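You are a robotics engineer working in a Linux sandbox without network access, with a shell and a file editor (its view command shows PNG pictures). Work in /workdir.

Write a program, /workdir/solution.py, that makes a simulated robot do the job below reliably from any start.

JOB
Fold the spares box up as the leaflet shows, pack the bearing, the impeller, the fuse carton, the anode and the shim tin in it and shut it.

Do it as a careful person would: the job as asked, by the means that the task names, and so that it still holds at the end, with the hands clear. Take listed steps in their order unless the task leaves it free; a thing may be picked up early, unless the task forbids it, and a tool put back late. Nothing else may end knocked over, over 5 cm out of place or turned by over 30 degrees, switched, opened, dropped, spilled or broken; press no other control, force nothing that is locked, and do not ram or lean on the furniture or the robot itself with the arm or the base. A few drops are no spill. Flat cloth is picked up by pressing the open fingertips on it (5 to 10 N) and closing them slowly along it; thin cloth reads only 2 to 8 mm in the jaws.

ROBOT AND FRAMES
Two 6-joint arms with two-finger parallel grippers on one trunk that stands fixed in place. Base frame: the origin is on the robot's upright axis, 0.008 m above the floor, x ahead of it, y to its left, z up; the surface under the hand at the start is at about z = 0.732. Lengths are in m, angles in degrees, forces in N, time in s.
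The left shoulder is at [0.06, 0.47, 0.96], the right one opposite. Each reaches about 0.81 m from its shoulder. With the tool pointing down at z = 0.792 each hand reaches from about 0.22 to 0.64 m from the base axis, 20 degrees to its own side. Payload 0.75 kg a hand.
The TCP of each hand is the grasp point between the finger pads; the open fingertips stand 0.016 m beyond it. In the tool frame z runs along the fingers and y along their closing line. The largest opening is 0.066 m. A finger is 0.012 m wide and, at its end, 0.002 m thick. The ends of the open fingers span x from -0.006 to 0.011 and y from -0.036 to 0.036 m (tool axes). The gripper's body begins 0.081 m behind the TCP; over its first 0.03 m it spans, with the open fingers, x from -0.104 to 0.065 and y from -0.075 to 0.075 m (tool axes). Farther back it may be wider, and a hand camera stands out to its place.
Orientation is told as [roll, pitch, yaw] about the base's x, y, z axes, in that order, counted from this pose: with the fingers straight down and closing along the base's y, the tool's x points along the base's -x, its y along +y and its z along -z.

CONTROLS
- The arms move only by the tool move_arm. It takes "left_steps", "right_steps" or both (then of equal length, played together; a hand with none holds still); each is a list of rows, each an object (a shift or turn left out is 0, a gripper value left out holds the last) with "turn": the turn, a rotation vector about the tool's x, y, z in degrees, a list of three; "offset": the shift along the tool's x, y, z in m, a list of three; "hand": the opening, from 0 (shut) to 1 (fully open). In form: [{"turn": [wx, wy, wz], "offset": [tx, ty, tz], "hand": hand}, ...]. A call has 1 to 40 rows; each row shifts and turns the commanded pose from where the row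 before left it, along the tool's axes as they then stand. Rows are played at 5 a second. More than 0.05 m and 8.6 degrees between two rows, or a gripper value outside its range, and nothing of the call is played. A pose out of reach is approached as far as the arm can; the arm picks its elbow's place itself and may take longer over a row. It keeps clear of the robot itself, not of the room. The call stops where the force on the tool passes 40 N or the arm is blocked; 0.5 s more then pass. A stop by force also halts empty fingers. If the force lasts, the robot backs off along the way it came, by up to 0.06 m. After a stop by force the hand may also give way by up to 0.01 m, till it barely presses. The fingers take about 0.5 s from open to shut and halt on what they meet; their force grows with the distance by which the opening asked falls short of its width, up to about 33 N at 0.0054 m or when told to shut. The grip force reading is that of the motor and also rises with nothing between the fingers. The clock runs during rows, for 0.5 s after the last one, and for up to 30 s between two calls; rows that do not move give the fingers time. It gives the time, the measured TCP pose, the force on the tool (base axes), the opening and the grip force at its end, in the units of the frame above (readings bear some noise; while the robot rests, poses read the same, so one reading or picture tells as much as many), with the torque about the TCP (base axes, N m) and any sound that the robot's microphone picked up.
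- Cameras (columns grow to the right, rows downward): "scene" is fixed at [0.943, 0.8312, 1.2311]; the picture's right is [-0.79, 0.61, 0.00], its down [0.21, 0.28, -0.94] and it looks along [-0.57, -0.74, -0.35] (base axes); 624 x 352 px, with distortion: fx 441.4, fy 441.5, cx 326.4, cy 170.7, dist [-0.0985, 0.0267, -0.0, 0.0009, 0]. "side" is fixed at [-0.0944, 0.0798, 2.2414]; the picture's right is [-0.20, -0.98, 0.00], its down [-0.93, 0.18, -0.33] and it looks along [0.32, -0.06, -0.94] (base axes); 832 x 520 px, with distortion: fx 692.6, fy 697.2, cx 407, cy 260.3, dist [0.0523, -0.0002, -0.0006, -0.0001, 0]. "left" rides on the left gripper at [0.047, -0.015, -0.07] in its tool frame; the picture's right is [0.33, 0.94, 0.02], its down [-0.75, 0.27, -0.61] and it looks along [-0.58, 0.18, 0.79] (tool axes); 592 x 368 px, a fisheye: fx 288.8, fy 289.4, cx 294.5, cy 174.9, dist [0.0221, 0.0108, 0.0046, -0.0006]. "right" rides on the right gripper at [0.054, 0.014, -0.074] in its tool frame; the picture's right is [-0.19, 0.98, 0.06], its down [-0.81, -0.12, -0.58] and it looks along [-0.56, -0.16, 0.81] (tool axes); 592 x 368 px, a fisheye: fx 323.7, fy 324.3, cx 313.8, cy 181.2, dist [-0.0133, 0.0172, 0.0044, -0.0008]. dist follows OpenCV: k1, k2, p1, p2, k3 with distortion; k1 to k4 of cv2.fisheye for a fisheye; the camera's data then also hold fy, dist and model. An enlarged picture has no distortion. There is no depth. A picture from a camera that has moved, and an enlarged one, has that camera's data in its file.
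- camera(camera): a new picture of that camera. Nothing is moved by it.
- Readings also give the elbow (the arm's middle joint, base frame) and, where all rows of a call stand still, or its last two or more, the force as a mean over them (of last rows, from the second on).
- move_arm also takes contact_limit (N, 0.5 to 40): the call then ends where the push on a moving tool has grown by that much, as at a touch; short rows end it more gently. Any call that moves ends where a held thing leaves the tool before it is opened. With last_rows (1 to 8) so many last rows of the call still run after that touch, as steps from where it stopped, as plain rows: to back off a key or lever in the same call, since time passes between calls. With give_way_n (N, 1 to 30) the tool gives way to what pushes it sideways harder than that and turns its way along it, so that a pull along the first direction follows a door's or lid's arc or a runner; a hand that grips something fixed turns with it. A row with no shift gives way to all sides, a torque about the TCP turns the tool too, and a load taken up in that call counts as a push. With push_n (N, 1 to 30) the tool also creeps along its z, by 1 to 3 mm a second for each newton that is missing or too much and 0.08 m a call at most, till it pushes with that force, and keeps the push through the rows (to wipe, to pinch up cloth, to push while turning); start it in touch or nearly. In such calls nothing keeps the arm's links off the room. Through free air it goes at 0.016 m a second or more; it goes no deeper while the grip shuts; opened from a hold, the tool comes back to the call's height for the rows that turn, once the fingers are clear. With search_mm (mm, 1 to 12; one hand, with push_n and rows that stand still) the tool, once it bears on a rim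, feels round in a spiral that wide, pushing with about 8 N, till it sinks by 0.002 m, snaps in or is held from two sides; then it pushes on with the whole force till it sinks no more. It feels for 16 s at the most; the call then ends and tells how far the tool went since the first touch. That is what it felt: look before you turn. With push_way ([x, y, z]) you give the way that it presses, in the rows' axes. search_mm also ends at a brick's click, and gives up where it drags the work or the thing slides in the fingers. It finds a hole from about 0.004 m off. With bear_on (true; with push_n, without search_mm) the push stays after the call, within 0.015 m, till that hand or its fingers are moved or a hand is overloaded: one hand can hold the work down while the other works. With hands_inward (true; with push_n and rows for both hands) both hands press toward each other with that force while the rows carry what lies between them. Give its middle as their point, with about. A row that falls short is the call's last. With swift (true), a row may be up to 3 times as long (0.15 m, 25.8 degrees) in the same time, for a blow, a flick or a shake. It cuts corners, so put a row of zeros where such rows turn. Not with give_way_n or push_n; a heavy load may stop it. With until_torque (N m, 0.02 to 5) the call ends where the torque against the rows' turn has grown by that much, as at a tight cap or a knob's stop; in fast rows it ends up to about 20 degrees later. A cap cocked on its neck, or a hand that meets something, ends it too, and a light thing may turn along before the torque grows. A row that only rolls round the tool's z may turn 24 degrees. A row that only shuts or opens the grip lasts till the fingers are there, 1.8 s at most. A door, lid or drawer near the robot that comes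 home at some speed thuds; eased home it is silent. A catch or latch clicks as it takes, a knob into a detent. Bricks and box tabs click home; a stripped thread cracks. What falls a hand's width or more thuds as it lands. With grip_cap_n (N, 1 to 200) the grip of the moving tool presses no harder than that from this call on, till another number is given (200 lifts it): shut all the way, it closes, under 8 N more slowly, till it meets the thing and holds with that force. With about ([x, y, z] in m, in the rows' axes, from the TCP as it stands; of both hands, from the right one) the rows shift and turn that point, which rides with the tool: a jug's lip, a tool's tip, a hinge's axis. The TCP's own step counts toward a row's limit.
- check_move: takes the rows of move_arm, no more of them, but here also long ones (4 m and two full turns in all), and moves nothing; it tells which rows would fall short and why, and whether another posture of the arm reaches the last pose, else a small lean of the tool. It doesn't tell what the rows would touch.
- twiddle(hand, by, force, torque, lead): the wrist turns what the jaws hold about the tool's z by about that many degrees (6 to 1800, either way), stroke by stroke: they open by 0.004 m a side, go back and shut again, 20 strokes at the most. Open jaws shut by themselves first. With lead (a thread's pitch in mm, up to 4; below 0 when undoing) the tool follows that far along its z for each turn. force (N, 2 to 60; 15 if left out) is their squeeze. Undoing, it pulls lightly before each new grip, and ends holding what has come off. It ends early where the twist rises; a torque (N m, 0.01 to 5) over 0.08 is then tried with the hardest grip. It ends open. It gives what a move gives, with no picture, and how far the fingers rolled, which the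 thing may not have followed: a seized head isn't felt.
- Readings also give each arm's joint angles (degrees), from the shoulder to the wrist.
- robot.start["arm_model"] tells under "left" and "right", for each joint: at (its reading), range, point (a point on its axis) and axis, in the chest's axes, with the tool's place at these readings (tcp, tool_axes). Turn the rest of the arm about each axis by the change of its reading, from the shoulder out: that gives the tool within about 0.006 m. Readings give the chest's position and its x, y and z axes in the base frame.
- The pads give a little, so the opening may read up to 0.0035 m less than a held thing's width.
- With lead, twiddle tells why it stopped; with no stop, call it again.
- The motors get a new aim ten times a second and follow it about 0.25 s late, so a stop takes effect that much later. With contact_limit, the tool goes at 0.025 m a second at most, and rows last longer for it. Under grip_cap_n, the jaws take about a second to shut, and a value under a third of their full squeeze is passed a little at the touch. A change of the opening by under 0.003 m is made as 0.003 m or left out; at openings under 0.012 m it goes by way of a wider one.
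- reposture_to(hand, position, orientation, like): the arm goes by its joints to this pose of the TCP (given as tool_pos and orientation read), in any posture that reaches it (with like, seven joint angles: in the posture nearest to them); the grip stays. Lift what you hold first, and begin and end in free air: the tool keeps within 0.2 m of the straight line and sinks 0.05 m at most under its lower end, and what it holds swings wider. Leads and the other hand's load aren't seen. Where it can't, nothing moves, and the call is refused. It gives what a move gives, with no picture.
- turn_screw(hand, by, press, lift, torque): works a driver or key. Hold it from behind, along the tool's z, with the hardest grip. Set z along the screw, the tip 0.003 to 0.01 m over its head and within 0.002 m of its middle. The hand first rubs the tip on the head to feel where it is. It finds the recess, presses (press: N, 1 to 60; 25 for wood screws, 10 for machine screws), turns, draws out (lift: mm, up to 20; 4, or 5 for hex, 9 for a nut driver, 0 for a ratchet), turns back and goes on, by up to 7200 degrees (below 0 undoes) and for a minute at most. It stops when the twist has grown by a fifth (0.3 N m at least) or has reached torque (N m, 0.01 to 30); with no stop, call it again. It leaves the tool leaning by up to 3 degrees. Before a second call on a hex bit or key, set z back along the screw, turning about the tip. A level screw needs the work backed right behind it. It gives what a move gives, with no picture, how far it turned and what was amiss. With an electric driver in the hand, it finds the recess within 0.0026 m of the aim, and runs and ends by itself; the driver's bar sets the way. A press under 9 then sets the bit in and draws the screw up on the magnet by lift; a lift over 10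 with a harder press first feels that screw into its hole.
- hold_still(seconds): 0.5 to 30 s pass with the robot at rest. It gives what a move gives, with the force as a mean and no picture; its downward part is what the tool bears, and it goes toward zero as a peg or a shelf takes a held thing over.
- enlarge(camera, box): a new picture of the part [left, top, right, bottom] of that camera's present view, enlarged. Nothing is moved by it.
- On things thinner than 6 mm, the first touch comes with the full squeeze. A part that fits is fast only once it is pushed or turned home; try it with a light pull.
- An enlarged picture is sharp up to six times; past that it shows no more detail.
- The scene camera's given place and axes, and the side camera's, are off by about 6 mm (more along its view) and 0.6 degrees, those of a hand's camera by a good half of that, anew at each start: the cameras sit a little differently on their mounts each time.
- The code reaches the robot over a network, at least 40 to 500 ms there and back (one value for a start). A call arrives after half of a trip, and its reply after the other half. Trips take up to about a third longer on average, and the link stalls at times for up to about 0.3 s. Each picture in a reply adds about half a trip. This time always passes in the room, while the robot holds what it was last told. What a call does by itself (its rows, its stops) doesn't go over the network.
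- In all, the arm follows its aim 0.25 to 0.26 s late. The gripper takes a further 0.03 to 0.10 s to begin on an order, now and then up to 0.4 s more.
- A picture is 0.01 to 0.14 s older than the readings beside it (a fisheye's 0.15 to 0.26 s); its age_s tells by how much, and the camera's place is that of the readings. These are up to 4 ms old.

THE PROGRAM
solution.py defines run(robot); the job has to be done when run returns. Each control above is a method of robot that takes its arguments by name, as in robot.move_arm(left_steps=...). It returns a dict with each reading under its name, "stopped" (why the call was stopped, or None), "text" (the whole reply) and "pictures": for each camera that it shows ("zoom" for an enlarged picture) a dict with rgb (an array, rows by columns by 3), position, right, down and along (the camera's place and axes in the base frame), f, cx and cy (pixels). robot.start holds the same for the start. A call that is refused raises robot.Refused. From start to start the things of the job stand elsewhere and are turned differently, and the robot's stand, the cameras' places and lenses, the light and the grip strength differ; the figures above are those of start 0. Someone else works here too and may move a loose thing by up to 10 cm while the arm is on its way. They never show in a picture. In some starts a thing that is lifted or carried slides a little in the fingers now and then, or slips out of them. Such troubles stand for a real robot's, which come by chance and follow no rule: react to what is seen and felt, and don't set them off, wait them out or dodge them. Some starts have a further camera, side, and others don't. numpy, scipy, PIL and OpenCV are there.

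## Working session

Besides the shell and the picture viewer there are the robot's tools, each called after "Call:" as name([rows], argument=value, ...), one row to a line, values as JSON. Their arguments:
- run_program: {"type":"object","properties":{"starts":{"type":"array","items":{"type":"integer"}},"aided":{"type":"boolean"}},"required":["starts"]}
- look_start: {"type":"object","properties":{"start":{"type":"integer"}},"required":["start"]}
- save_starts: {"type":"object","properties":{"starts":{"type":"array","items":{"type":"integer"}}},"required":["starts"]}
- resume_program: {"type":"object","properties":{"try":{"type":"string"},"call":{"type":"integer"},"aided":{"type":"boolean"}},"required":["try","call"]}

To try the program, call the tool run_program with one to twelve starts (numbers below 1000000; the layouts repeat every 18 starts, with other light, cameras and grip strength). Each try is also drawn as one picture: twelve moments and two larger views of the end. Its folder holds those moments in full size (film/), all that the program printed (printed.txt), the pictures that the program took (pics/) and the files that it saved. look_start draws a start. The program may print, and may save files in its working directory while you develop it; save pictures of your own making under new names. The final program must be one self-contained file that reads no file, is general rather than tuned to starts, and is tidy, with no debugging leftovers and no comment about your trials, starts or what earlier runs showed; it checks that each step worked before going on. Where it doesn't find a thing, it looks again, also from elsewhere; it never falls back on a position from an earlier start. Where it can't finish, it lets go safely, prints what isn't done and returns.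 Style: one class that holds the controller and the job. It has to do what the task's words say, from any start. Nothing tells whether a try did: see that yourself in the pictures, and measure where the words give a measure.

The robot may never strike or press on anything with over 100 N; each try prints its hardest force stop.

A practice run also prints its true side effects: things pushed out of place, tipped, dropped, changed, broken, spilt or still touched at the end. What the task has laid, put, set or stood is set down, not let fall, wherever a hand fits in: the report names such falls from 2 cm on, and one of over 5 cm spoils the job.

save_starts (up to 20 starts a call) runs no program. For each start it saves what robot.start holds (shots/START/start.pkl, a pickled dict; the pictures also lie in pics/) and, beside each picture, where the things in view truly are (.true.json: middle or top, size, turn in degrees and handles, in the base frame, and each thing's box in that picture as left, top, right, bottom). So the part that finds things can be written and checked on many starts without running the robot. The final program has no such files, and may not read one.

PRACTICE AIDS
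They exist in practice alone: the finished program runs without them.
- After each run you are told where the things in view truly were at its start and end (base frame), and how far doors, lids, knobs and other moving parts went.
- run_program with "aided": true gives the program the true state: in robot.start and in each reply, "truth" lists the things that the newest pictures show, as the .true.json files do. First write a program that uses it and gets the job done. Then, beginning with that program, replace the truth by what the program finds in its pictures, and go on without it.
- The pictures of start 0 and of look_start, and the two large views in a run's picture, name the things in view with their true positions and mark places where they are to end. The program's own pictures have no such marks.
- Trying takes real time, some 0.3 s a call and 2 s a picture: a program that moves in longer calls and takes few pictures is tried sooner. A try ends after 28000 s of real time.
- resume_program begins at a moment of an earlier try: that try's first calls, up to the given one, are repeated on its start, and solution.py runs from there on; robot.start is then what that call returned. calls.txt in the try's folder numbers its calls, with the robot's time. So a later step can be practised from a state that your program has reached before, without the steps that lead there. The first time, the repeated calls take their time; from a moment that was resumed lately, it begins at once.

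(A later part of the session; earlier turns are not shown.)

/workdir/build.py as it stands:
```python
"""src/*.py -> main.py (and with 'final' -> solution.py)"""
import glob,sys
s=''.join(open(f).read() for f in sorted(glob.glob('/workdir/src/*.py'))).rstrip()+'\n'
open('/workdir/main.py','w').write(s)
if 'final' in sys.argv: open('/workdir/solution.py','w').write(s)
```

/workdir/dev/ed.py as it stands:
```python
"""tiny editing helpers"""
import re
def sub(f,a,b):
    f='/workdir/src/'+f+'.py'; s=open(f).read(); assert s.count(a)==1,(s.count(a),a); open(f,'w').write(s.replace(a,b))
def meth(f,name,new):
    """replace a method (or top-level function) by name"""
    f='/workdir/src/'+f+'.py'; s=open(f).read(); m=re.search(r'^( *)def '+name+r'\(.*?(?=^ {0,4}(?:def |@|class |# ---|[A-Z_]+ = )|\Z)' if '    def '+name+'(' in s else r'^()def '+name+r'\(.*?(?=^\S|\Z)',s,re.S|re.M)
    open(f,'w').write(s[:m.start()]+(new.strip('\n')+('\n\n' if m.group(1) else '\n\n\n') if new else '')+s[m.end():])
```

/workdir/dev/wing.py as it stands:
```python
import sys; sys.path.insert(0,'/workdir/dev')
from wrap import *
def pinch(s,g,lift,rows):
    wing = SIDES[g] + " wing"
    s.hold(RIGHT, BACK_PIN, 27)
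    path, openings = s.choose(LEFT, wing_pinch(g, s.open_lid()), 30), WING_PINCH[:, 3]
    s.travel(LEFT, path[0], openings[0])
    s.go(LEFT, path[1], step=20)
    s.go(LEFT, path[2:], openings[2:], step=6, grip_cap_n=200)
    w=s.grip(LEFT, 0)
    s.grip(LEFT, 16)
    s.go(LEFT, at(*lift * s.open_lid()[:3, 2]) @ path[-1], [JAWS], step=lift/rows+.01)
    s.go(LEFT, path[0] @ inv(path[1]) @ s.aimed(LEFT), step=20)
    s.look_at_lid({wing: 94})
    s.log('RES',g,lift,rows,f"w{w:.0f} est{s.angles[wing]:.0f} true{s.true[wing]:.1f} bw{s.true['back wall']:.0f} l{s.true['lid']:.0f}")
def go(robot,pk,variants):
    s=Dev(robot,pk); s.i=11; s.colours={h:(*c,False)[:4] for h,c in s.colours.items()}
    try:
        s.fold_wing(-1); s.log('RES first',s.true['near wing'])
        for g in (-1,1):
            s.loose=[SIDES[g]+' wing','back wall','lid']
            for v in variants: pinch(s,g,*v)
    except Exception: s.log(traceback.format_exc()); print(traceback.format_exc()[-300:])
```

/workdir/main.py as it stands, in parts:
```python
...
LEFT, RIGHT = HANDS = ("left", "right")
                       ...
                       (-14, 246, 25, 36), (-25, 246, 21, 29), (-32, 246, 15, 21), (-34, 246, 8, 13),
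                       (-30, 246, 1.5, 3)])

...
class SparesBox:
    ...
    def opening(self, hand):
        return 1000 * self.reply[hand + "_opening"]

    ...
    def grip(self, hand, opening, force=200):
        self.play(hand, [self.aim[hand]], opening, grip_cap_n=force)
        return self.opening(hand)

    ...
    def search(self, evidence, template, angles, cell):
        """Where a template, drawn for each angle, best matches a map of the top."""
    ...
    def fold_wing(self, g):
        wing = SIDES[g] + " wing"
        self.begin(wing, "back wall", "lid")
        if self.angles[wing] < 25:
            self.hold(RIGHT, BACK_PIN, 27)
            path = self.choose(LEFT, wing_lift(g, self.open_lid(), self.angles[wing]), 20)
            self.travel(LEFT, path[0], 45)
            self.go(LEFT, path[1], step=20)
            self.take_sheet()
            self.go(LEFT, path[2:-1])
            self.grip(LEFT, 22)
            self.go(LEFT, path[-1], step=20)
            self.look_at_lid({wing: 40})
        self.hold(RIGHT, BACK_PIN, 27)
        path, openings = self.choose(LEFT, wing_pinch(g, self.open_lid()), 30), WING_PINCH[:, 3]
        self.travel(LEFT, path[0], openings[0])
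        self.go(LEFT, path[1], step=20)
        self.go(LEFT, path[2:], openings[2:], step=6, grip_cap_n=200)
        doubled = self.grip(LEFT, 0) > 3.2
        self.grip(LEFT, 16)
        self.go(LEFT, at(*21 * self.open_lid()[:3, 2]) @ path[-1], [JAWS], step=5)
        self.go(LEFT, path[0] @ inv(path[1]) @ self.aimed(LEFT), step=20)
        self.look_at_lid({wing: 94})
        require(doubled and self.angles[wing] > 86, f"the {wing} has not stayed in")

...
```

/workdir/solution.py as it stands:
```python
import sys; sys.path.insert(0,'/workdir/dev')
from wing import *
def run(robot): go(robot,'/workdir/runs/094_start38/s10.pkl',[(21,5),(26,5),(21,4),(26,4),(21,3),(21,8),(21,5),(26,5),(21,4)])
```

```bash
cd /workdir && cp solution_123.py /tmp/restore.py; grep RES runs/125_start38/log.txt; grep -E "nW(9|10|8)[0-9] " runs/125_start38/log.txt | cut -c1-110; grep -n -A14 "def tool" src/a_strokes.py src/a_head.py | head -30; grep -n -A14 "def choose" src/b_motion.py; grep -n '"near wing"\|wing' src/a_head.py | head
```

```text
RES first 96.2
RES -1 21 5 w7 est100 true100.4 bw38 l0
RES -1 26 5 w7 est102 true102.1 bw38 l0
RES -1 21 4 w6 est101 true102.9 bw38 l-0
RES -1 26 4 w6 est103 true103.3 bw38 l0
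RES -1 21 3 w6 est103 true103.4 bw38 l0
RES -1 21 8 w6 est102 true103.5 bw38 l0
RES -1 21 5 w6 est103 true103.5 bw38 l0
RES -1 26 5 w6 est103 true103.5 bw38 l0
RES -1 21 4 w6 est103 true103.5 bw38 l-0
466 l fold_wing [-62 199 117] w66 N0 P4 nW96 fl-14 @4,2,-2,-0
479 l  [-62 197 120] w66 N0 P2 nW100 fl-14 @4,1,-2,1
492 l  [-62 194 124] w66 N0 P2 nW102 fl-14 @4,1,-2,1
505 l  [-63 197 120] w66 N0 P5 nW103 fl-14 @4,1,-2,1
518 l  [-64 192 126] w66 N0 P5 nW103 fl-14 @3,2,-2,1
531 l  [-64 197 120] w66 N0 P5 nW104 fl-14 @3,2,-2,1
544 l  [-64 196 121] w66 N0 P5 nW104 fl-14 @3,2,-2,1
558 l  [-63 195 123] w66 N0 P5 nW104 fl-14 @2,1,-2,1
572 l  [-63 192 126] w66 N0 P2 nW104 fl-14 @3,2,-2,-0
585 l  [-64 196 119] w66 N0 P2 nW104 fl-14 @3,1,-2,0
src/a_head.py:102:def tool(x, y, z, lean_x=0, lean_y=0, heading=0, finger=0):
src/a_head.py-103-    """Hand pose with the point `finger` of its closing line at x, y, z and the wrist leaning toward +X, +Y."""
src/a_head.py-104-    return at(x, y, z) @ rx(np.negative(lean_y)) @ ry(lean_x) @ rz(heading) @ at(0, np.negative(finger), 0)
src/a_head.py-105-
src/a_head.py-106-
src/a_head.py-107-def beyond(points, low, high):
src/a_head.py-108-    """Signed distance of points from a block."""
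src/a_head.py-109-    out = np.maximum(low - points, points - high)
src/a_head.py-110-    return norm(np.maximum(out, 0)) + np.minimum(out.max(-1), 0)
src/a_head.py-111-
src/a_head.py-112-
src/a_head.py-113-# ---------------------------------------------------------------- the arms
src/a_head.py-114-
src/a_head.py-115-SHOULDER = {LEFT: (60, 470, 960), RIGHT: (60, -470, 960)}
src/a_head.py-116-UPPER_ARM, FOREARM, WRIST_TO_TCP = (59.55, 0, 300), 300, 199.74
212:    def choose(self, hand, paths, opening=JAWS):
213-        """The variant of a stroke that leaves the arm the most room; the other hand makes way if it is free."""
214-        other = OTHER[hand]
215-        free = not self.trim[other] and self.busy != other and self.opening(other) > 15
216-        merits = self.merits(hand, paths, self.box, opening, alone=free)
217-        require(merits.max() > -10, f"there is no room for the {hand} hand")
218-        path = paths[merits.argmax()]
219-        if free and self.gap_to_other(hand, *balls(hand, self.postures(hand, self.box @ path), JAWS)).min() < 45:
220-            self.park(other)
221-        return path
222-
223:    def choose_hand(self, paths):
224-        hand = max(HANDS[::-1], key=lambda each: self.merits(each, paths, self.box).max())
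225-        return hand, self.choose(hand, paths)
226-
227-    def best_route(self, hand, start, end, opening):
228-        """Joint angles of the shortest way through free air: over what is there, or else round it nearer to the shoulder."""
229-        routes, top, width = [], max(start[2, 3], end[2, 3]), max(opening or 0, self.opening(hand))
230-        for inward, lift in product(((0, 0), (0, 110), (110, 0), (110, 110)), (0, 25, 55, 95, 145, 200)):
231-            if any(cost < sum(inward) for cost, _ in routes):
232-                break
233-            first, last = (at(*by * unit((SHOULDER[hand] - pose[:3, 3])[:2]), top + lift - pose[2, 3]) @ pose
234-                           for pose, by in zip((start, end), inward))
235-            for via in ([first], [last], [first, last], [first, HOME[hand], last]):
236-                stops = self.postures(hand, np.array([start, *via, end]))
237-                path = np.vstack([np.linspace(a, b, 1 + int(np.ceil(norm((b - a) * [2, 2, 1.5, 1, 1, 1]) / 7)))[1:]
218:        panels[name + " wing"] = ("lid", (g * 92, 0, outward), flip(
```

```bash
cd /workdir && cat > /tmp/w2.py <<'E'
import glob,re
rows=[]
for f in sorted(glob.glob('runs/*/log.txt')):
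    n=int(f.split('/')[1][:3])
    if n<70: continue
    T={int(l.split()[0]):float(l.split()[1]) for l in open(f.replace('log.txt','calls.txt'))}
    L=open(f).read().split('\n')
    for i,l in enumerate(L):
        m=re.search(r' ([fn]W)172',l)
        if m and re.match(r'\d+ l ',l):
            c=int(l.split()[0]); k=m[1]
            rest=[re.search(k+r'(\d+)',x) for x in L[i+1:i+6] if 'LOOK' not in x]; rest=[int(r[1]) for r in rest if r]
            if c+3 in T and c-1 in T: rows.append((rest[-1],f.split('/')[1],k,c,[round(T[j]-T[j-1],1) for j in range(c,c+4)],re.search(r'w\d+ N\d+',l)[0],re.search(r'w\d+ N\d+',L[i+1])[0],rest[0],re.search(r'\[.*?\]',l)[0]))
rows.sort()
for r in rows[:8]+rows[30:60:5]+rows[-26:]: print(*r)
E
python3 /tmp/w2.py
```

```text
Traceback (most recent call last):
  File "/tmp/w2.py", line 6, in <module>
    T={int(l.split()[0]):float(l.split()[1]) for l in open(f.replace('log.txt','calls.txt'))}
                                                      ~~~~^^^^^^^^^^^^^^^^^^^^^^^^^^^^^^^^^^
FileNotFoundError: [Errno 2] No such file or directory: 'runs/100_start37/calls.txt'
```

```bash
cd /workdir && cp solution_123.py solution.py && sed -i "s/    if n<70: continue/    if n<70 or not glob.glob(f.replace('log.txt','calls.txt')): continue/" /tmp/w2.py && python3 /tmp/w2.py
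```

```text
92 070_start10 fW 425 [4.6, 0.9, 1.0, 1.8] w5 N30 w5 N31 152 [ 71 223  91]
92 070_start12 fW 427 [4.8, 0.8, 0.9, 1.8] w7 N25 w7 N25 160 [ 64 221  93]
92 070_start13 fW 486 [4.6, 0.8, 0.9, 1.8] w5 N30 w5 N30 150 [ 71 223  91]
92 070_start13 nW 530 [4.4, 0.8, 0.9, 1.6] w6 N24 w6 N24 160 [-65 219  89]
92 072_start44 nW 448 [4.4, 0.8, 1.0, 1.7] w6 N23 w6 N23 160 [-65 219  89]
92 072_start53 fW 431 [4.8, 0.7, 1.4, 1.8] w7 N24 w6 N25 160 [ 67 222  90]
92 083_start126 nW 554 [4.6, 0.8, 1.3, 1.7] w6 N26 w6 N26 161 [-66 218  91]
92 085_start56 fW 393 [4.7, 0.8, 1.0, 1.8] w7 N20 w7 N20 158 [ 64 216  99]
94 070_start10 nW 469 [4.9, 0.8, 1.0, 1.7] w7 N19 w7 N18 160 [-66 218  92]
94 072_start36 fW 399 [5.2, 0.9, 1.2, 1.9] w6 N12 w5 N24 155 [ 68 225  90]
94 072_start43 fW 437 [4.7, 1.2, 1.8, 1.9] w5 N31 w5 N32 154 [ 67 224  90]
94 072_start50 nW 496 [4.6, 0.9, 1.9, 1.8] w6 N25 w6 N25 160 [-67 220  87]
94 083_start126 fW 510 [5.1, 1.0, 1.1, 1.8] w6 N15 w5 N29 157 [ 69 224  90]
94 085_start145 fW 403 [4.8, 1.1, 1.2, 1.9] w6 N26 w6 N28 156 [ 66 213 101]
96 070_start21 fW 422 [1.6, 0.9, 1.0, 1.8] w6 N20 w6 N33 154 [ 65 224  91]
96 072_start37 fW 402 [5.3, 1.2, 1.5, 2.0] w6 N13 w5 N33 157 [ 71 224  93]
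96 072_start42 fW 572 [1.5, 0.8, 5.6, 1.8] w6 N30 w6 N30 156 [ 66 220  94]
96 072_start45 nW 497 [5.1, 0.8, 1.4, 1.6] w7 N28 w7 N28 160 [-64 218  86]
96 076_start100 fW 405 [5.5, 1.2, 1.3, 2.2] w7 N16 w7 N17 160 [ 66 224  89]
96 076_start100 nW 434 [5.0, 1.2, 1.4, 2.0] w7 N20 w7 N19 160 [-65 213  95]
96 076_start104 fW 419 [5.4, 1.0, 1.3, 2.0] w6 N16 w6 N26 157 [ 68 223  90]
96 085_start100 fW 419 [5.2, 1.3, 1.6, 2.2] w6 N25 w6 N25 162 [ 66 215 103]
96 094_start37 fW 372 [5.5, 1.2, 1.0, 2.1] w6 N14 w5 N33 154 [ 71 216 101]
96 094_start37 nW 417 [5.3, 1.0, 1.3, 1.8] w7 N29 w7 N29 160 [-64 210 100]
96 125_start38 nW 463 [4.9, 1.6, 1.2, 2.0] w6 N19 w6 N33 159 [-67 210 100]
97 085_start100 nW 447 [5.5, 1.2, 1.6, 1.9] w6 N27 w6 N27 161 [-66 208 103]
98 070_start11 fW 490 [5.2, 1.4, 2.1, 1.8] w6 N17 w5 N29 155 [ 68 223  90]
100 125_start38 nW 476 [4.9, 1.1, 1.3, 2.0] w7 N22 w7 N22 161 [-65 209 102]
101 070_start11 nW 533 [4.6, 5.7, 1.3, 1.6] w8 N5 w7 N5 161 [-64 219  88]
101 083_start144 fW 550 [5.0, 5.7, 1.1, 2.0] w4 N12 w4 N12 147 [ 78 220  97]
101 085_start54 nW 556 [4.5, 5.6, 1.0, 1.5] w8 N6 w8 N6 160 [-63 211  99]
102 094_start38 nW 464 [4.8, 6.0, 5.9, 1.8] w6 N18 w6 N18 160 [-66 208 104]
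102 125_start38 nW 489 [4.9, 1.1, 1.3, 1.8] w7 N26 w7 N26 162 [-65 209 103]
103 125_start38 nW 502 [5.0, 1.1, 1.5, 1.7] w6 N24 w6 N24 161 [-66 208 103]
103 125_start38 nW 515 [4.9, 1.0, 2.1, 1.7] w6 N27 w6 N27 160 [-66 207 105]
104 125_start38 nW 528 [4.9, 1.0, 1.6, 1.5] w6 N29 w6 N30 161 [-66 208 104]
104 125_start38 nW 541 [4.9, 1.2, 2.0, 2.5] w6 N30 w6 N30 161 [-66 208 103]
104 125_start38 nW 555 [4.9, 1.1, 2.3, 1.9] w6 N30 w6 N30 160 [-66 207 104]
104 125_start38 nW 569 [5.0, 1.0, 2.0, 1.9] w6 N30 w6 N30 161 [-67 207 104]
104 125_start38 nW 582 [4.9, 1.1, 2.0, 1.7] w6 N25 w6 N25 160 [-67 208 102]
```

```bash
cd /workdir && cat > /tmp/w3.py <<'E'
import glob,re,collections
C=collections.defaultdict(list)
for f in sorted(glob.glob('runs/*/log.txt')):
    n=int(f.split('/')[1][:3])
    if n<70 or not glob.glob(f.replace('log.txt','calls.txt')): continue
    T={int(l.split()[0]):float(l.split()[1]) for l in open(f.replace('log.txt','calls.txt'))}
    for l in open(f):
        m=re.match(r'(\d+) [lr] (\S*grip) .* w(\d+)',l)
        if m and int(m[1]) in T and int(m[1])-1 in T: C[m[2],int(m[3])<10].append(T[int(m[1])]-T[int(m[1])-1])
for k,v in sorted(C.items()): print(k,len(v),sum(x>4.5 for x in v), sorted(round(x,1) for x in v if x>2.6)[-12:])
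E
python3 /tmp/w3.py; sed -n '/def play(/,/def go(/p' src/b_motion.py; sed -n '/def fold_ear/,/def raise_front_wall/p' src/e_job.py; head -24 src/a_head.py
```

```text
('carry/grip', False) 197 1 [2.9, 7.6]
('fold_ear/grip', False) 207 18 [5.7, 5.7, 5.7, 5.7, 5.8, 5.8, 5.8, 5.9, 5.9, 6.1, 6.4, 6.4]
('fold_ear/grip', True) 207 67 [5.8, 5.8, 5.8, 5.8, 5.8, 5.8, 5.8, 5.8, 5.8, 5.9, 5.9, 5.9]
('fold_flap/grip', False) 49 0 []
('fold_wing/grip', False) 197 6 [5.5, 5.6, 5.6, 5.7, 5.9, 6.1]
('fold_wing/grip', True) 99 4 [5.6, 5.7, 5.7, 6.0]
('grip', False) 9 0 []
('grip', True) 9 0 []
('latch_tabs/grip', False) 46 0 []
('latch_tabs/grip', True) 127 1 [2.6, 2.8, 2.8, 3.4, 4.5, 6.6]
('let_go/grip', False) 88 2 [3.9, 5.6, 5.9]
('lift_edge/grip', False) 263 0 []
('pick_and_place/grip', False) 42 0 [2.8, 3.5, 3.5, 3.5]
('prise/grip', False) 229 0 []
('raise_back_wall/grip', False) 95 0 []
('rock_wall/grip', False) 21 0 []
('rock_wall/grip', True) 21 0 []
('take_sheet/grip', True) 340 0 []
('take_wall/grip', False) 1 1 [5.8]
('take_wall/grip', True) 163 0 []
('transfer/grip', False) 515 1 [3.0, 3.1, 3.2, 3.3, 3.3, 3.4, 3.5, 3.5, 3.5, 3.5, 3.6, 5.6]
('transfer/grip', True) 4 1 [5.1]
('upend/grip', False) 17 0 [3.0, 3.1]
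('upend/grip', True) 1 0 []
    def play(self, hand, path, openings=None, **options):
        """Move through joint angles, a row each, with commands that allow for the joints' lag."""
        waiting = []
        for q, opening in zip(path, np.broadcast_to(openings, len(path))):
            change = q - self.aim[hand]
            way = np.where(np.abs(change) > .01, np.sign(change), self.way[hand])
            if self.trim[hand]:
                way[1] = 1
            reverses = way[1] != self.way[hand][1] and abs(change[1]) > .17
            self.way[hand] = way
            if reverses:
                waiting.append((self.command(hand, self.aim[hand]), opening))
            waiting.append((self.command(hand, q), opening))
            self.aim[hand] = q
        while waiting:
            rows, owners = [], []
            for index, (command, opening) in enumerate(waiting):
                if len(rows) > 34:
                    break
                rows += self.rows_to(hand, command, opening)
                owners += [index] * (len(rows) - len(owners))
            reply = self.call("move_arm", **{hand + "_steps": rows}, **options)
            stopped = reply["stopped"] or "out of reach" in reply["text"] and f"the {hand} hand does not reach"
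            if not stopped:
                waiting = waiting[owners[-1] + 1:]
                continue
            # A stop resets the commands of both hands to where they are.
            for each in HANDS:
                self.sent[each] = joints(each, self.read_pose(each))
                self.adrift.add(each)
            if self.load or "left the tool" not in stopped:
                self.aim[hand], self.trim[hand] = self.true_joints(hand), 0
                raise RuntimeError(stopped)
            self.play(OTHER[hand], [self.aim[OTHER[hand]]])
            row = next((int(word) for word in stopped.split() if word.isdigit()), 1)
            waiting = waiting[owners[min(max(row, 1), len(owners)) - 1]:]

    def can_follow(self, hand, path):
        return self.joint_room(hand, path).min() > UTMOST and np.abs(np.diff([self.aim[hand], *path], axis=0)).max() < 60

    def go(self, hand, poses, openings=None, step=12, **options):
    def fold_ear(self, g, hand):
        side, ear, end = SIDES[g] + " side", SIDES[g] + (" back ear" if hand == LEFT else " front ear"), ENDS[hand]
        self.begin(ear, side)
        self.hold(OTHER[hand], PINS[OTHER[hand]])
        if self.angles[ear] < 55:
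            path = self.choose(hand, ear_sweep(g, end, self.angles[ear]))
            self.travel(hand, path[0])
            self.go(hand, path[1:])
            self.angles[ear] = 65
        path, openings = self.choose(hand, ear_pinch(g, end, self.angles[side]), 45), EAR_PINCH[:, 3]
        self.travel(hand, path[0], openings[0])
        self.go(hand, path[1:-1], openings[1:-1], step=15, grip_cap_n=200)
        self.go(hand, path[-1], openings[-1], grip_cap_n=7)
        doubled = 4.5 < self.grip(hand, 0) < 11
        self.grip(hand, 14)
        self.go(hand, [*path[-2:1:-1], at(0, -20 * end) @ path[0]], [*openings[-2:1:-1], openings[0]], step=15)
        self.look(hand, {ear: 92, side: self.angles[side]})
        require(doubled, f"the {ear} was not pressed flat")

    def raise_front_wall(self):
"""Fold the spares box, pack the five spares in it and shut it.

Lengths are in mm and angles in degrees, except in the calls to the robot.
Box frame: origin in the middle of the base panel, +X away from the robot, +Y toward the lid.
Hand frame: origin between the fingertips, z toward the wrist, y along the closing line.
"""
from collections import namedtuple
from contextlib import suppress
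from itertools import compress, product

import cv2
import numpy as np
from scipy.ndimage import map_coordinates
from scipy.optimize import least_squares
from scipy.spatial import cKDTree
from scipy.spatial.transform import Rotation

LEFT, RIGHT = HANDS = ("left", "right")
OTHER = {LEFT: RIGHT, RIGHT: LEFT}
SIDES = {1: "far", -1: "near"}


def require(condition, complaint):
    if not condition:
```

```bash
cd /workdir && python3 - <<'E'
import sys; sys.path.insert(0,'dev')
from ed import *
sub('e_job','''        doubled = self.grip(LEFT, 0) > 3.2
''','''        doubled = self.opening(LEFT) > 3.2
        time.sleep(.9)  # the longer the crease is held, the farther in the wing stays
''')
sub('a_head','from collections import namedtuple\n','import time\nfrom collections import namedtuple\n')
sub('a_strokes','(-30, 246, 1.5, 3)])','(-30, 246, .5, 1)])')
E
python3 build.py; cat > solution.py <<'E'
import sys; sys.path.insert(0,'/workdir/dev')
from wing import *
def run(robot): go(robot,'/workdir/runs/094_start38/s10.pkl',[])
E
```

```text
(no output)
```

Call:
resume_program(try="094_start38", call=431, aided=true)

```text
start 38: the program ran to its end; ended at 1421 s after 41 calls; force stops 0; side effects: sb box is still touched; picture: runs/126_start38/film.png
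truly, at the start (base frame, m): spares box middle [0.394, -0.063, 0.744], turned 30.0 degrees; bearing middle [0.489, 0.363, 0.753], turned 147.0 degrees; spares box inside top [0.393, -0.061, 0.745], turned 30.0 degrees; impeller middle [0.22, 0.459, 0.753], turned 40.0 degrees; fuse carton middle [0.537, -0.313, 0.752], turned -31.0 degrees; anode middle [0.707, -0.218, 0.752], turned -60.0 degrees; shim tin middle [0.672, -0.361, 0.753], turned 136.0 degrees; spares box lid middle [0.291, 0.117, 0.744], turned to 0.0 degrees (shut 90.0, open 0.0); spares box right lid wing middle [0.386, 0.175, 0.744], turned to 0.0 degrees (shut 90.0, open 0.0); spares box back wall middle [0.341, 0.03, 0.744], turned to -0.0 degrees (shut 90.0, open 0.0); spares box lid flap middle [0.244, 0.201, 0.744], turned to 0.0 degrees (shut 90.0, open 0.0); spares box right back ear middle [0.447, 0.089, 0.744], turned to 0.0 degrees (shut 90.0, open 0.0); spares box left lid wing middle [0.193, 0.065, 0.744], turned to 0.0 degrees (shut 90.0, open 0.0); spares box left back ear middle [0.236, -0.031, 0.744], turned to 0.0 degrees (shut 90.0, open 0.0); spares box right side middle [0.499, -0.003, 0.744], turned to 0.0 degrees (shut 90.0, open 0.0); spares box left side middle [0.289, -0.123, 0.744], turned to 0.0 degrees (shut 90.0, open 0.0)
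truly, at the end (base frame, m): spares box middle [0.43, -0.067, 0.744], turned 7.0 degrees; bearing middle [0.489, 0.363, 0.753], turned 147.0 degrees; spares box inside top [0.43, -0.065, 0.745], turned 7.0 degrees; impeller middle [0.22, 0.459, 0.753], turned 40.0 degrees; fuse carton middle [0.537, -0.313, 0.752], turned -31.0 degrees; anode middle [0.707, -0.218, 0.752], turned -60.0 degrees; shim tin middle [0.672, -0.361, 0.753], turned 136.0 degrees; spares box back wall middle [0.418, 0.034, 0.759], turned to 37.8 degrees (shut 90.0, open 0.0); spares box left back ear middle [0.353, 0.0, 0.768], turned to 97.0 degrees (shut 90.0, open 0.0); spares box right back ear middle [0.489, 0.016, 0.768], turned to 96.7 degrees (shut 90.0, open 0.0); spares box left side middle [0.334, -0.078, 0.769], turned to 90.5 degrees (shut 90.0, open 0.0); spares box right side middle [0.525, -0.055, 0.769], turned to 91.0 degrees (shut 90.0, open 0.0); spares box lid flap middle [0.399, 0.191, 0.876], turned to -13.6 degrees (shut 90.0, open 0.0); spares box left lid wing middle [0.32, 0.093, 0.838], turned to 94.3 degrees (shut 90.0, open 0.0); spares box inner wall middle [0.439, -0.141, 0.77], turned to 95.3 degrees (shut 90.0, open 0.0); spares box front wall middle [0.44, -0.148, 0.769], turned to 89.5 degrees (shut 90.0, open 0.0)
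truly, parts that move: spares box lid turns from 90 (shut) to 0 (open) degrees: 0 at the start, -0.5 to 1.1 on the way, 0.1 at the end; spares box right lid wing turns from 90 (shut) to 0 (open) degrees: 0 at the start, 0 to 94.7 on the way, 94.7 at the end; spares box back wall turns from 90 (shut) to 0 (open) degrees: -0 at the start, -0 to 38.8 on the way, 37.8 at the end; spares box lid flap turns from 90 (shut) to 0 (open) degrees: 0 at the start, -13.7 to 0 on the way, -13.6 at the end; spares box right back ear turns from 90 (shut) to 0 (open) degrees: 0 at the start, 0 to 96.8 on the way, 96.7 at the end; spares box left lid wing turns from 90 (shut) to 0 (open) degrees: 0 at the start, 0 to 172 on the way, 94.3 at the end; spares box left back ear turns from 90 (shut) to 0 (open) degrees: 0 at the start, 0 to 97.1 on the way, 97 at the end; spares box right side turns from 90 (shut) to 0 (open) degrees: 0 at the start, 0 to 91 on the way, 91 at the end
```

```bash
cd /workdir && grep -A3 "nW172" runs/126_start38/log.txt; python3 build.py final && cp solution.py solution_127.py && cp -r src src_127 && python3 -c "import solution; print('ok')"
```

```text
463 l fold_wing [-65 211 100] w6 N17 P2 nW172 fl-9 @4,2,-2,-0
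464 l fold_wing/grip [-65 211 100] w14 N3 P3 nW160 fl-7 @4,2,-2,-0
465 l fold_wing [-61 200 117] w66 N0 P4 nW94 fl-14 @4,2,-2,-0
466 l fold_wing [-62 277 178] w66 N0 P2  @4,2,-2,-0
ok
```

Call:
run_program(starts=[368,369,370,371,372,373,374,375,376,377,378,379])

```text
start 368: the program ran to its end; ended at 2003 s after 737 calls; force stops 0; side effects: none; picture: runs/127_start368/film.png
truly, at the start (base frame, m): spares box middle [0.253, -0.146, 0.746], turned -4.0 degrees; bearing middle [0.284, -0.447, 0.755], turned 117.0 degrees; spares box inside top [0.253, -0.144, 0.748], turned -4.0 degrees; impeller middle [0.387, 0.228, 0.755], turned 144.0 degrees; fuse carton middle [0.586, 0.069, 0.755], turned 133.0 degrees; anode middle [0.372, -0.484, 0.754], turned 162.0 degrees; shim tin middle [0.352, -0.605, 0.755], turned -105.0 degrees; spares box back wall middle [0.261, -0.04, 0.746], turned to -0.0 degrees (shut 90.0, open 0.0); spares box right back ear middle [0.381, -0.049, 0.746], turned to 0.0 degrees (shut 90.0, open 0.0); spares box lid middle [0.268, 0.061, 0.746], turned to 0.0 degrees (shut 90.0, open 0.0); spares box right lid wing middle [0.379, 0.056, 0.746], turned to 0.0 degrees (shut 90.0, open 0.0); spares box right side middle [0.374, -0.154, 0.746], turned to 0.0 degrees (shut 90.0, open 0.0); spares box left back ear middle [0.14, -0.032, 0.746], turned to 0.0 degrees (shut 90.0, open 0.0); spares box left lid wing middle [0.158, 0.072, 0.746], turned to 0.0 degrees (shut 90.0, open 0.0); spares box left side middle [0.132, -0.137, 0.746], turned to 0.0 degrees (shut 90.0, open 0.0); spares box lid flap middle [0.275, 0.157, 0.746], turned to 0.0 degrees (shut 90.0, open 0.0)
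truly, at the end (base frame, m): spares box middle [0.345, 0.001, 0.746], turned -5.0 degrees; bearing middle [0.293, -0.027, 0.758], turned 27.0 degrees; spares box inside top [0.345, 0.003, 0.748], turned -5.0 degrees; impeller middle [0.301, 0.037, 0.758], turned 41.0 degrees; fuse carton middle [0.399, 0.023, 0.758], turned 99.0 degrees; anode middle [0.392, -0.035, 0.757], turned -155.0 degrees; shim tin middle [0.344, 0.001, 0.758], turned -152.0 degrees; leaflet middle [0.541, -0.246, 0.878], turned -101.0 degrees; spares box wall top middle [0.338, -0.077, 0.796], turned to 89.6 degrees (shut 90.0, open 0.0); spares box left back ear middle [0.283, 0.085, 0.771], turned to 89.4 degrees (shut 90.0, open 0.0); spares box back wall middle [0.352, 0.083, 0.771], turned to 87.4 degrees (shut 90.0, open 0.0); spares box front wall middle [0.338, -0.081, 0.771], turned to 89.4 degrees (shut 90.0, open 0.0); spares box inner wall middle [0.339, -0.073, 0.771], turned to 89.6 degrees (shut 90.0, open 0.0); spares box lid flap middle [0.339, -0.069, 0.775], turned to 86.9 degrees (shut 90.0, open 0.0); spares box left front ear middle [0.271, -0.071, 0.771], turned to 89.6 degrees (shut 90.0, open 0.0); spares box right front ear middle [0.405, -0.083, 0.771], turned to 89.6 degrees (shut 90.0, open 0.0)
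truly, parts that move: spares box back wall turns from 90 (shut) to 0 (open) degrees: -0 at the start, -0.1 to 90.9 on the way, 87.4 at the end; spares box right back ear turns from 90 (shut) to 0 (open) degrees: 0 at the start, -15 to 172 on the way, 89.4 at the end; spares box lid turns from 90 (shut) to 0 (open) degrees: 0 at the start, -2.6 to 92.7 on the way, 92.7 at the end; spares box right lid wing turns from 90 (shut) to 0 (open) degrees: 0 at the start, 0 to 172 on the way, 92.6 at the end; spares box right side turns from 90 (shut) to 0 (open) degrees: 0 at the start, 0 to 141.8 on the way, 89.7 at the end; spares box left back ear turns from 90 (shut) to 0 (open) degrees: 0 at the start, -34.2 to 172 on the way, 89.4 at the end; spares box left lid wing turns from 90 (shut) to 0 (open) degrees: 0 at the start, 0 to 172 on the way, 92.6 at the end; spares box left side turns from 90 (shut) to 0 (open) degrees: 0 at the start, 0 to 148.6 on the way, 89.2 at the end
The box is packed and shut.

start 369: the program ran to its end; ended at 1639 s after 576 calls; force stops 0; side effects: none; picture: runs/127_start369/film.png
truly, at the start (base frame, m): spares box middle [0.381, -0.103, 0.734], turned 21.0 degrees; bearing middle [0.384, -0.399, 0.743], turned 77.0 degrees; spares box inside top [0.38, -0.101, 0.736], turned 21.0 degrees; impeller middle [0.495, -0.364, 0.743], turned 123.0 degrees; fuse carton middle [0.675, -0.428, 0.743], turned -122.0 degrees; anode middle [0.54, 0.221, 0.742], turned 127.0 degrees; shim tin middle [0.339, 0.292, 0.743], turned -120.0 degrees; spares box lid middle [0.308, 0.091, 0.734], turned to 0.0 degrees (shut 90.0, open 0.0); spares box back wall middle [0.343, -0.003, 0.734], turned to -0.0 degrees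 (shut 90.0, open 0.0); spares box right lid wing middle [0.411, 0.133, 0.734], turned to 0.0 degrees (shut 90.0, open 0.0); spares box right back ear middle [0.457, 0.039, 0.734], turned to 0.0 degrees (shut 90.0, open 0.0); spares box left lid wing middle [0.203, 0.055, 0.734], turned to 0.0 degrees (shut 90.0, open 0.0); spares box lid flap middle [0.274, 0.182, 0.734], turned to 0.0 degrees (shut 90.0, open 0.0); spares box left back ear middle [0.23, -0.046, 0.734], turned to 0.0 degrees (shut 90.0, open 0.0); spares box right side middle [0.494, -0.06, 0.734], turned to 0.0 degrees (shut 90.0, open 0.0); spares box inner wall middle [0.438, -0.254, 0.734], turned to -0.0 degrees (shut 90.0, open 0.0)
truly, at the end (base frame, m): spares box middle [0.362, -0.066, 0.734], turned -1.0 degrees; bearing middle [0.309, -0.098, 0.746], turned 114.0 degrees; spares box inside top [0.362, -0.065, 0.736], turned -1.0 degrees; impeller middle [0.358, -0.066, 0.746], turned 89.0 degrees; fuse carton middle [0.314, -0.027, 0.746], turned -47.0 degrees; anode middle [0.411, -0.028, 0.745], turned 105.0 degrees; shim tin middle [0.414, -0.101, 0.746], turned -2.0 degrees; spares box wall top middle [0.36, -0.145, 0.783], turned to 89.0 degrees (shut 90.0, open 0.0); spares box front wall middle [0.36, -0.148, 0.759], turned to 89.4 degrees (shut 90.0, open 0.0); spares box left front ear middle [0.293, -0.143, 0.759], turned to 89.6 degrees (shut 90.0, open 0.0); spares box lid flap middle [0.36, -0.137, 0.764], turned to 87.3 degrees (shut 90.0, open 0.0); spares box inner wall middle [0.36, -0.141, 0.759], turned to 90.2 degrees (shut 90.0, open 0.0); spares box right front ear middle [0.428, -0.146, 0.759], turned to 89.6 degrees (shut 90.0, open 0.0); spares box lid middle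 [0.362, -0.059, 0.784], turned to 92.3 degrees (shut 90.0, open 0.0); spares box left lid wing middle [0.271, -0.061, 0.765], turned to 94.2 degrees (shut 90.0, open 0.0); spares box left side middle [0.265, -0.065, 0.759], turned to 89.5 degrees (shut 90.0, open 0.0)
truly, parts that move: spares box lid turns from 90 (shut) to 0 (open) degrees: 0 at the start, -2.6 to 92.3 on the way, 92.3 at the end; spares box back wall turns from 90 (shut) to 0 (open) degrees: -0 at the start, -0.1 to 90.8 on the way, 87.4 at the end; spares box right lid wing turns from 90 (shut) to 0 (open) degrees: 0 at the start, 0 to 172 on the way, 93.8 at the end; spares box right back ear turns from 90 (shut) to 0 (open) degrees: 0 at the start, -7.6 to 172 on the way, 89.4 at the end; spares box left lid wing turns from 90 (shut) to 0 (open) degrees: 0 at the start, 0 to 172 on the way, 94.2 at the end; spares box lid flap turns from 90 (shut) to 0 (open) degrees: 0 at the start, -29.4 to 110.9 on the way, 87.3 at the end; spares box left back ear turns from 90 (shut) to 0 (open) degrees: 0 at the start, -33.9 to 172 on the way, 89.4 at the end; spares box right side turns from 90 (shut) to 0 (open) degrees: 0 at the start, 0 to 138.3 on the way, 89.3 at the end
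The box is packed and shut.

start 370: the program ran to its end; ended at 1716 s after 608 calls; force stops 1, the hardest at 40 N; side effects: none; picture: runs/127_start370/film.png
truly, at the start (base frame, m): spares box middle [0.302, -0.155, 0.747], turned 4.0 degrees; bearing middle [0.495, -0.4, 0.755], turned 20.0 degrees; spares box inside top [0.302, -0.153, 0.748], turned 4.0 degrees; impeller middle [0.422, 0.303, 0.756], turned -161.0 degrees; fuse carton middle [0.36, -0.386, 0.755], turned -127.0 degrees; anode middle [0.257, -0.447, 0.755], turned -30.0 degrees; shim tin middle [0.408, 0.204, 0.755], turned 11.0 degrees; spares box inner wall middle [0.314, -0.316, 0.747], turned to -0.0 degrees (shut 90.0, open 0.0); spares box wall top middle [0.312, -0.288, 0.747], turned to -0.0 degrees (shut 90.0, open 0.0); spares box lid middle [0.286, 0.052, 0.747], turned to 0.0 degrees (shut 90.0, open 0.0); spares box back wall middle [0.294, -0.049, 0.747], turned to -0.0 degrees (shut 90.0, open 0.0); spares box front wall middle [0.31, -0.261, 0.747], turned to -0.0 degrees (shut 90.0, open 0.0); spares box right front ear middle [0.43, -0.253, 0.747], turned to -0.0 degrees (shut 90.0, open 0.0); spares box right lid wing middle [0.396, 0.064, 0.747], turned to 0.0 degrees (shut 90.0, open 0.0); spares box left lid wing middle [0.175, 0.047, 0.747], turned to 0.0 degrees (shut 90.0, open 0.0); spares box right back ear middle [0.414, -0.04, 0.747], turned to 0.0 degrees (shut 90.0, open 0.0)
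truly, at the end (base frame, m): spares box middle [0.321, -0.136, 0.747], turned -5.0 degrees; bearing middle [0.272, -0.163, 0.758], turned 86.0 degrees; spares box inside top [0.322, -0.134, 0.748], turned -5.0 degrees; impeller middle [0.279, -0.099, 0.759], turned 97.0 degrees; fuse carton middle [0.371, -0.17, 0.758], turned -82.0 degrees; anode middle [0.322, -0.133, 0.758], turned 85.0 degrees; shim tin middle [0.368, -0.102, 0.758], turned -70.0 degrees; spares box wall top middle [0.315, -0.214, 0.796], turned to 88.2 degrees (shut 90.0, open 0.0); spares box front wall middle [0.314, -0.217, 0.771], turned to 89.4 degrees (shut 90.0, open 0.0); spares box inner wall middle [0.315, -0.21, 0.772], turned to 90.9 degrees (shut 90.0, open 0.0); spares box lid flap middle [0.315, -0.206, 0.772], turned to 86.0 degrees (shut 90.0, open 0.0); spares box right front ear middle [0.382, -0.22, 0.771], turned to 89.6 degrees (shut 90.0, open 0.0); spares box left front ear middle [0.247, -0.208, 0.772], turned to 89.6 degrees (shut 90.0, open 0.0); spares box lid middle [0.322, -0.129, 0.794], turned to 93.7 degrees (shut 90.0, open 0.0); spares box right lid wing middle [0.413, -0.14, 0.775], turned to 92.2 degrees (shut 90.0, open 0.0); spares box right side middle [0.418, -0.144, 0.771], turned to 90.0 degrees (shut 90.0, open 0.0)
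truly, parts that move: spares box inner wall turns from 90 (shut) to 0 (open) degrees: -0 at the start, -1.4 to 110.7 on the way, 90.9 at the end; spares box wall top turns from 90 (shut) to 0 (open) degrees: -0 at the start, -0.3 to 98 on the way, 88.2 at the end; spares box lid turns from 90 (shut) to 0 (open) degrees: 0 at the start, -2 to 93.7 on the way, 93.7 at the end; spares box back wall turns from 90 (shut) to 0 (open) degrees: -0 at the start, -0.1 to 90.9 on the way, 87.5 at the end; spares box front wall turns from 90 (shut) to 0 (open) degrees: -0 at the start, -0.1 to 91.4 on the way, 89.4 at the end; spares box right front ear turns from 90 (shut) to 0 (open) degrees: -0 at the start, -12.1 to 172 on the way, 89.6 at the end; spares box right lid wing turns from 90 (shut) to 0 (open) degrees: 0 at the start, -0.3 to 172 on the way, 92.2 at the end; spares box left lid wing turns from 90 (shut) to 0 (open) degrees: 0 at the start, 0 to 172 on the way, 92.1 at the end
A try to raise the back wall failed: stopped in row 2 (left hand): the force on the tool passed its limit at 40 N (the readings are from after the stop); the commanded pose is now the measured one
The box is packed and shut.

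start 371: the program ran to its end; ended at 2215 s after 700 calls; force stops 2, the hardest at 48 N; side effects: none; picture: runs/127_start371/film.png
truly, at the start (base frame, m): spares box middle [0.341, -0.138, 0.751], turned 10.0 degrees; bearing middle [0.654, -0.41, 0.76], turned 45.0 degrees; spares box inside top [0.341, -0.137, 0.752], turned 10.0 degrees; impeller middle [0.564, 0.27, 0.76], turned 116.0 degrees; fuse carton middle [0.423, -0.412, 0.759], turned 103.0 degrees; anode middle [0.417, 0.25, 0.759], turned -15.0 degrees; shim tin middle [0.582, -0.545, 0.759], turned 35.0 degrees; spares box lid middle [0.304, 0.066, 0.751], turned to 0.0 degrees (shut 90.0, open 0.0); spares box back wall middle [0.322, -0.034, 0.751], turned to -0.0 degrees (shut 90.0, open 0.0); spares box right lid wing middle [0.413, 0.089, 0.751], turned to 0.0 degrees (shut 90.0, open 0.0); spares box right back ear middle [0.442, -0.013, 0.751], turned to 0.0 degrees (shut 90.0, open 0.0); spares box lid flap middle [0.287, 0.161, 0.751], turned to 0.0 degrees (shut 90.0, open 0.0); spares box left lid wing middle [0.195, 0.049, 0.751], turned to 0.0 degrees (shut 90.0, open 0.0); spares box left back ear middle [0.203, -0.056, 0.751], turned to 0.0 degrees (shut 90.0, open 0.0); spares box right side middle [0.461, -0.117, 0.751], turned to 0.0 degrees (shut 90.0, open 0.0); spares box wall top middle [0.365, -0.27, 0.751], turned to -0.0 degrees (shut 90.0, open 0.0)
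truly, at the end (base frame, m): spares box middle [0.368, -0.11, 0.751], turned -12.0 degrees; bearing middle [0.31, -0.133, 0.763], turned -154.0 degrees; spares box inside top [0.368, -0.108, 0.752], turned -12.0 degrees; impeller middle [0.329, -0.066, 0.763], turned 25.0 degrees; fuse carton middle [0.405, -0.146, 0.762], turned -117.0 degrees; anode middle [0.368, -0.112, 0.762], turned 153.0 degrees; shim tin middle [0.426, -0.081, 0.762], turned 180.0 degrees; spares box wall top middle [0.352, -0.187, 0.8], turned to 88.7 degrees (shut 90.0, open 0.0); spares box front wall middle [0.351, -0.19, 0.776], turned to 89.4 degrees (shut 90.0, open 0.0); spares box inner wall middle [0.353, -0.183, 0.776], turned to 90.5 degrees (shut 90.0, open 0.0); spares box left front ear middle [0.286, -0.173, 0.776], turned to 89.6 degrees (shut 90.0, open 0.0); spares box lid flap middle [0.354, -0.179, 0.776], turned to 85.9 degrees (shut 90.0, open 0.0); spares box right front ear middle [0.418, -0.2, 0.775], turned to 89.6 degrees (shut 90.0, open 0.0); spares box lid middle [0.369, -0.103, 0.798], turned to 93.8 degrees (shut 90.0, open 0.0); spares box left lid wing middle [0.28, -0.087, 0.779], turned to 93.8 degrees (shut 90.0, open 0.0); spares box left side middle [0.273, -0.091, 0.776], turned to 89.4 degrees (shut 90.0, open 0.0)
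truly, parts that move: spares box lid turns from 90 (shut) to 0 (open) degrees: 0 at the start, -2.7 to 93.8 on the way, 93.8 at the end; spares box back wall turns from 90 (shut) to 0 (open) degrees: -0 at the start, -0.3 to 90.9 on the way, 87.5 at the end; spares box right lid wing turns from 90 (shut) to 0 (open) degrees: 0 at the start, 0 to 172 on the way, 94.9 at the end; spares box right back ear turns from 90 (shut) to 0 (open) degrees: 0 at the start, -11.2 to 172 on the way, 89.5 at the end; spares box lid flap turns from 90 (shut) to 0 (open) degrees: 0 at the start, -41.4 to 107.8 on the way, 85.9 at the end; spares box left lid wing turns from 90 (shut) to 0 (open) degrees: 0 at the start, 0 to 172 on the way, 93.8 at the end; spares box left back ear turns from 90 (shut) to 0 (open) degrees: 0 at the start, -21.6 to 172 on the way, 89.5 at the end; spares box right side turns from 90 (shut) to 0 (open) degrees: 0 at the start, 0 to 140 on the way, 90.4 at the end
A try to fold in the far front ear failed: stopped in row 1 (left hand): the force on the tool passed its limit at 40 N (the readings are from after the stop); the commanded pose is now the measured one
A try to roll the front wall over and lock its tabs failed: stopped in row 4 (right hand): the force on the tool passed its limit at 48 N (the readings are from after the stop); the commanded pose is now the measured one
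The box is packed and shut.

start 372: the program ran to its end; ended at 1852 s after 636 calls; force stops 0; side effects: none; picture: runs/127_start372/film.png
truly, at the start (base frame, m): spares box middle [0.375, -0.067, 0.739], turned 35.0 degrees; bearing middle [0.269, 0.279, 0.748], turned 174.0 degrees; spares box inside top [0.374, -0.065, 0.74], turned 35.0 degrees; impeller middle [0.691, -0.23, 0.748], turned -138.0 degrees; fuse carton middle [0.577, -0.217, 0.747], turned 177.0 degrees; anode middle [0.439, 0.371, 0.747], turned -158.0 degrees; shim tin middle [0.531, -0.34, 0.748], turned -15.0 degrees; spares box right lid wing middle [0.344, 0.169, 0.739], turned to 0.0 degrees (shut 90.0, open 0.0); spares box right back ear middle [0.413, 0.089, 0.739], turned to 0.0 degrees (shut 90.0, open 0.0); spares box lid middle [0.255, 0.103, 0.739], turned to 0.0 degrees (shut 90.0, open 0.0); spares box back wall middle [0.314, 0.02, 0.739], turned to -0.0 degrees (shut 90.0, open 0.0); spares box right side middle [0.474, 0.003, 0.739], turned to 0.0 degrees (shut 90.0, open 0.0); spares box lid flap middle [0.2, 0.182, 0.739], turned to 0.0 degrees (shut 90.0, open 0.0); leaflet middle [0.646, 0.074, 0.87], turned -55.0 degrees; spares box left lid wing middle [0.163, 0.042, 0.739], turned to 0.0 degrees (shut 90.0, open 0.0); spares box left back ear middle [0.215, -0.05, 0.739], turned to 0.0 degrees (shut 90.0, open 0.0)
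truly, at the end (base frame, m): spares box middle [0.411, -0.085, 0.739], turned 4.0 degrees; bearing middle [0.362, -0.051, 0.751], turned -93.0 degrees; spares box inside top [0.411, -0.084, 0.74], turned 4.0 degrees; impeller middle [0.372, -0.114, 0.751], turned -173.0 degrees; fuse carton middle [0.454, -0.11, 0.75], turned 33.0 degrees; anode middle [0.451, -0.047, 0.75], turned 108.0 degrees; shim tin middle [0.408, -0.075, 0.751], turned 4.0 degrees; spares box left front ear middle [0.348, -0.168, 0.764], turned to 89.6 degrees (shut 90.0, open 0.0); spares box wall top middle [0.416, -0.164, 0.788], turned to 88.8 degrees (shut 90.0, open 0.0); spares box front wall middle [0.416, -0.167, 0.764], turned to 89.4 degrees (shut 90.0, open 0.0); spares box inner wall middle [0.416, -0.16, 0.764], turned to 90.4 degrees (shut 90.0, open 0.0); spares box lid flap middle [0.415, -0.155, 0.767], turned to 86.7 degrees (shut 90.0, open 0.0); spares box right front ear middle [0.483, -0.159, 0.764], turned to 89.6 degrees (shut 90.0, open 0.0); spares box left side middle [0.314, -0.092, 0.764], turned to 89.3 degrees (shut 90.0, open 0.0); spares box left lid wing middle [0.32, -0.087, 0.769], turned to 93.2 degrees (shut 90.0, open 0.0); spares box lid middle [0.41, -0.078, 0.787], turned to 93.0 degrees (shut 90.0, open 0.0)
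truly, parts that move: spares box right lid wing turns from 90 (shut) to 0 (open) degrees: 0 at the start, 0 to 172 on the way, 94.1 at the end; spares box right back ear turns from 90 (shut) to 0 (open) degrees: 0 at the start, -14.4 to 172 on the way, 89.4 at the end; spares box lid turns from 90 (shut) to 0 (open) degrees: 0 at the start, -3.4 to 93 on the way, 93 at the end; spares box back wall turns from 90 (shut) to 0 (open) degrees: -0 at the start, -0 to 90.9 on the way, 87.5 at the end; spares box right side turns from 90 (shut) to 0 (open) degrees: 0 at the start, 0 to 141.5 on the way, 89.7 at the end; spares box lid flap turns from 90 (shut) to 0 (open) degrees: 0 at the start, -41.8 to 106.7 on the way, 86.7 at the end; spares box left lid wing turns from 90 (shut) to 0 (open) degrees: 0 at the start, 0 to 172 on the way, 93.2 at the end; spares box left back ear turns from 90 (shut) to 0 (open) degrees: 0 at the start, -29.8 to 172 on the way, 89.5 at the end
The box is packed and shut.

start 373: the program ran to its end; ended at 1886 s after 621 calls; force stops 0; side effects: none; picture: runs/127_start373/film.png
truly, at the start (base frame, m): spares box middle [0.337, -0.239, 0.737], turned -4.0 degrees; bearing middle [0.487, -0.49, 0.746], turned -27.0 degrees; spares box inside top [0.337, -0.237, 0.739], turned -4.0 degrees; impeller middle [0.608, 0.17, 0.746], turned -86.0 degrees; fuse carton middle [0.359, -0.588, 0.746], turned -35.0 degrees; anode middle [0.65, -0.524, 0.745], turned -44.0 degrees; shim tin middle [0.502, 0.162, 0.746], turned 143.0 degrees; spares box inner wall middle [0.326, -0.4, 0.737], turned to -0.0 degrees (shut 90.0, open 0.0); spares box wall top middle [0.328, -0.373, 0.737], turned to -0.0 degrees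 (shut 90.0, open 0.0); spares box front wall middle [0.33, -0.345, 0.737], turned to -0.0 degrees (shut 90.0, open 0.0); spares box left front ear middle [0.209, -0.338, 0.737], turned to -0.0 degrees (shut 90.0, open 0.0); spares box right front ear middle [0.451, -0.354, 0.737], turned to -0.0 degrees (shut 90.0, open 0.0); spares box left side middle [0.216, -0.231, 0.737], turned to 0.0 degrees (shut 90.0, open 0.0); spares box right side middle [0.458, -0.247, 0.737], turned to 0.0 degrees (shut 90.0, open 0.0); spares box back wall middle [0.344, -0.133, 0.737], turned to -0.0 degrees (shut 90.0, open 0.0); spares box left back ear middle [0.223, -0.125, 0.737], turned to 0.0 degrees (shut 90.0, open 0.0)
truly, at the end (base frame, m): spares box middle [0.359, -0.103, 0.737], turned 12.0 degrees; bearing middle [0.314, -0.149, 0.749], turned 60.0 degrees; spares box inside top [0.359, -0.101, 0.739], turned 12.0 degrees; impeller middle [0.306, -0.076, 0.749], turned -125.0 degrees; fuse carton middle [0.413, -0.12, 0.749], turned -65.0 degrees; anode middle [0.357, -0.104, 0.748], turned -79.0 degrees; shim tin middle [0.398, -0.062, 0.749], turned -153.0 degrees; spares box wall top middle [0.375, -0.18, 0.787], turned to 89.8 degrees (shut 90.0, open 0.0); spares box left front ear middle [0.309, -0.193, 0.762], turned to 89.6 degrees (shut 90.0, open 0.0); spares box front wall middle [0.375, -0.183, 0.762], turned to 89.4 degrees (shut 90.0, open 0.0); spares box inner wall middle [0.374, -0.176, 0.762], turned to 89.3 degrees (shut 90.0, open 0.0); spares box lid flap middle [0.373, -0.172, 0.765], turned to 86.6 degrees (shut 90.0, open 0.0); spares box right front ear middle [0.441, -0.166, 0.762], turned to 89.6 degrees (shut 90.0, open 0.0); spares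 box left side middle [0.264, -0.122, 0.762], turned to 89.3 degrees (shut 90.0, open 0.0); spares box left lid wing middle [0.269, -0.117, 0.767], turned to 93.5 degrees (shut 90.0, open 0.0); spares box lid middle [0.358, -0.096, 0.786], turned to 93.1 degrees (shut 90.0, open 0.0)
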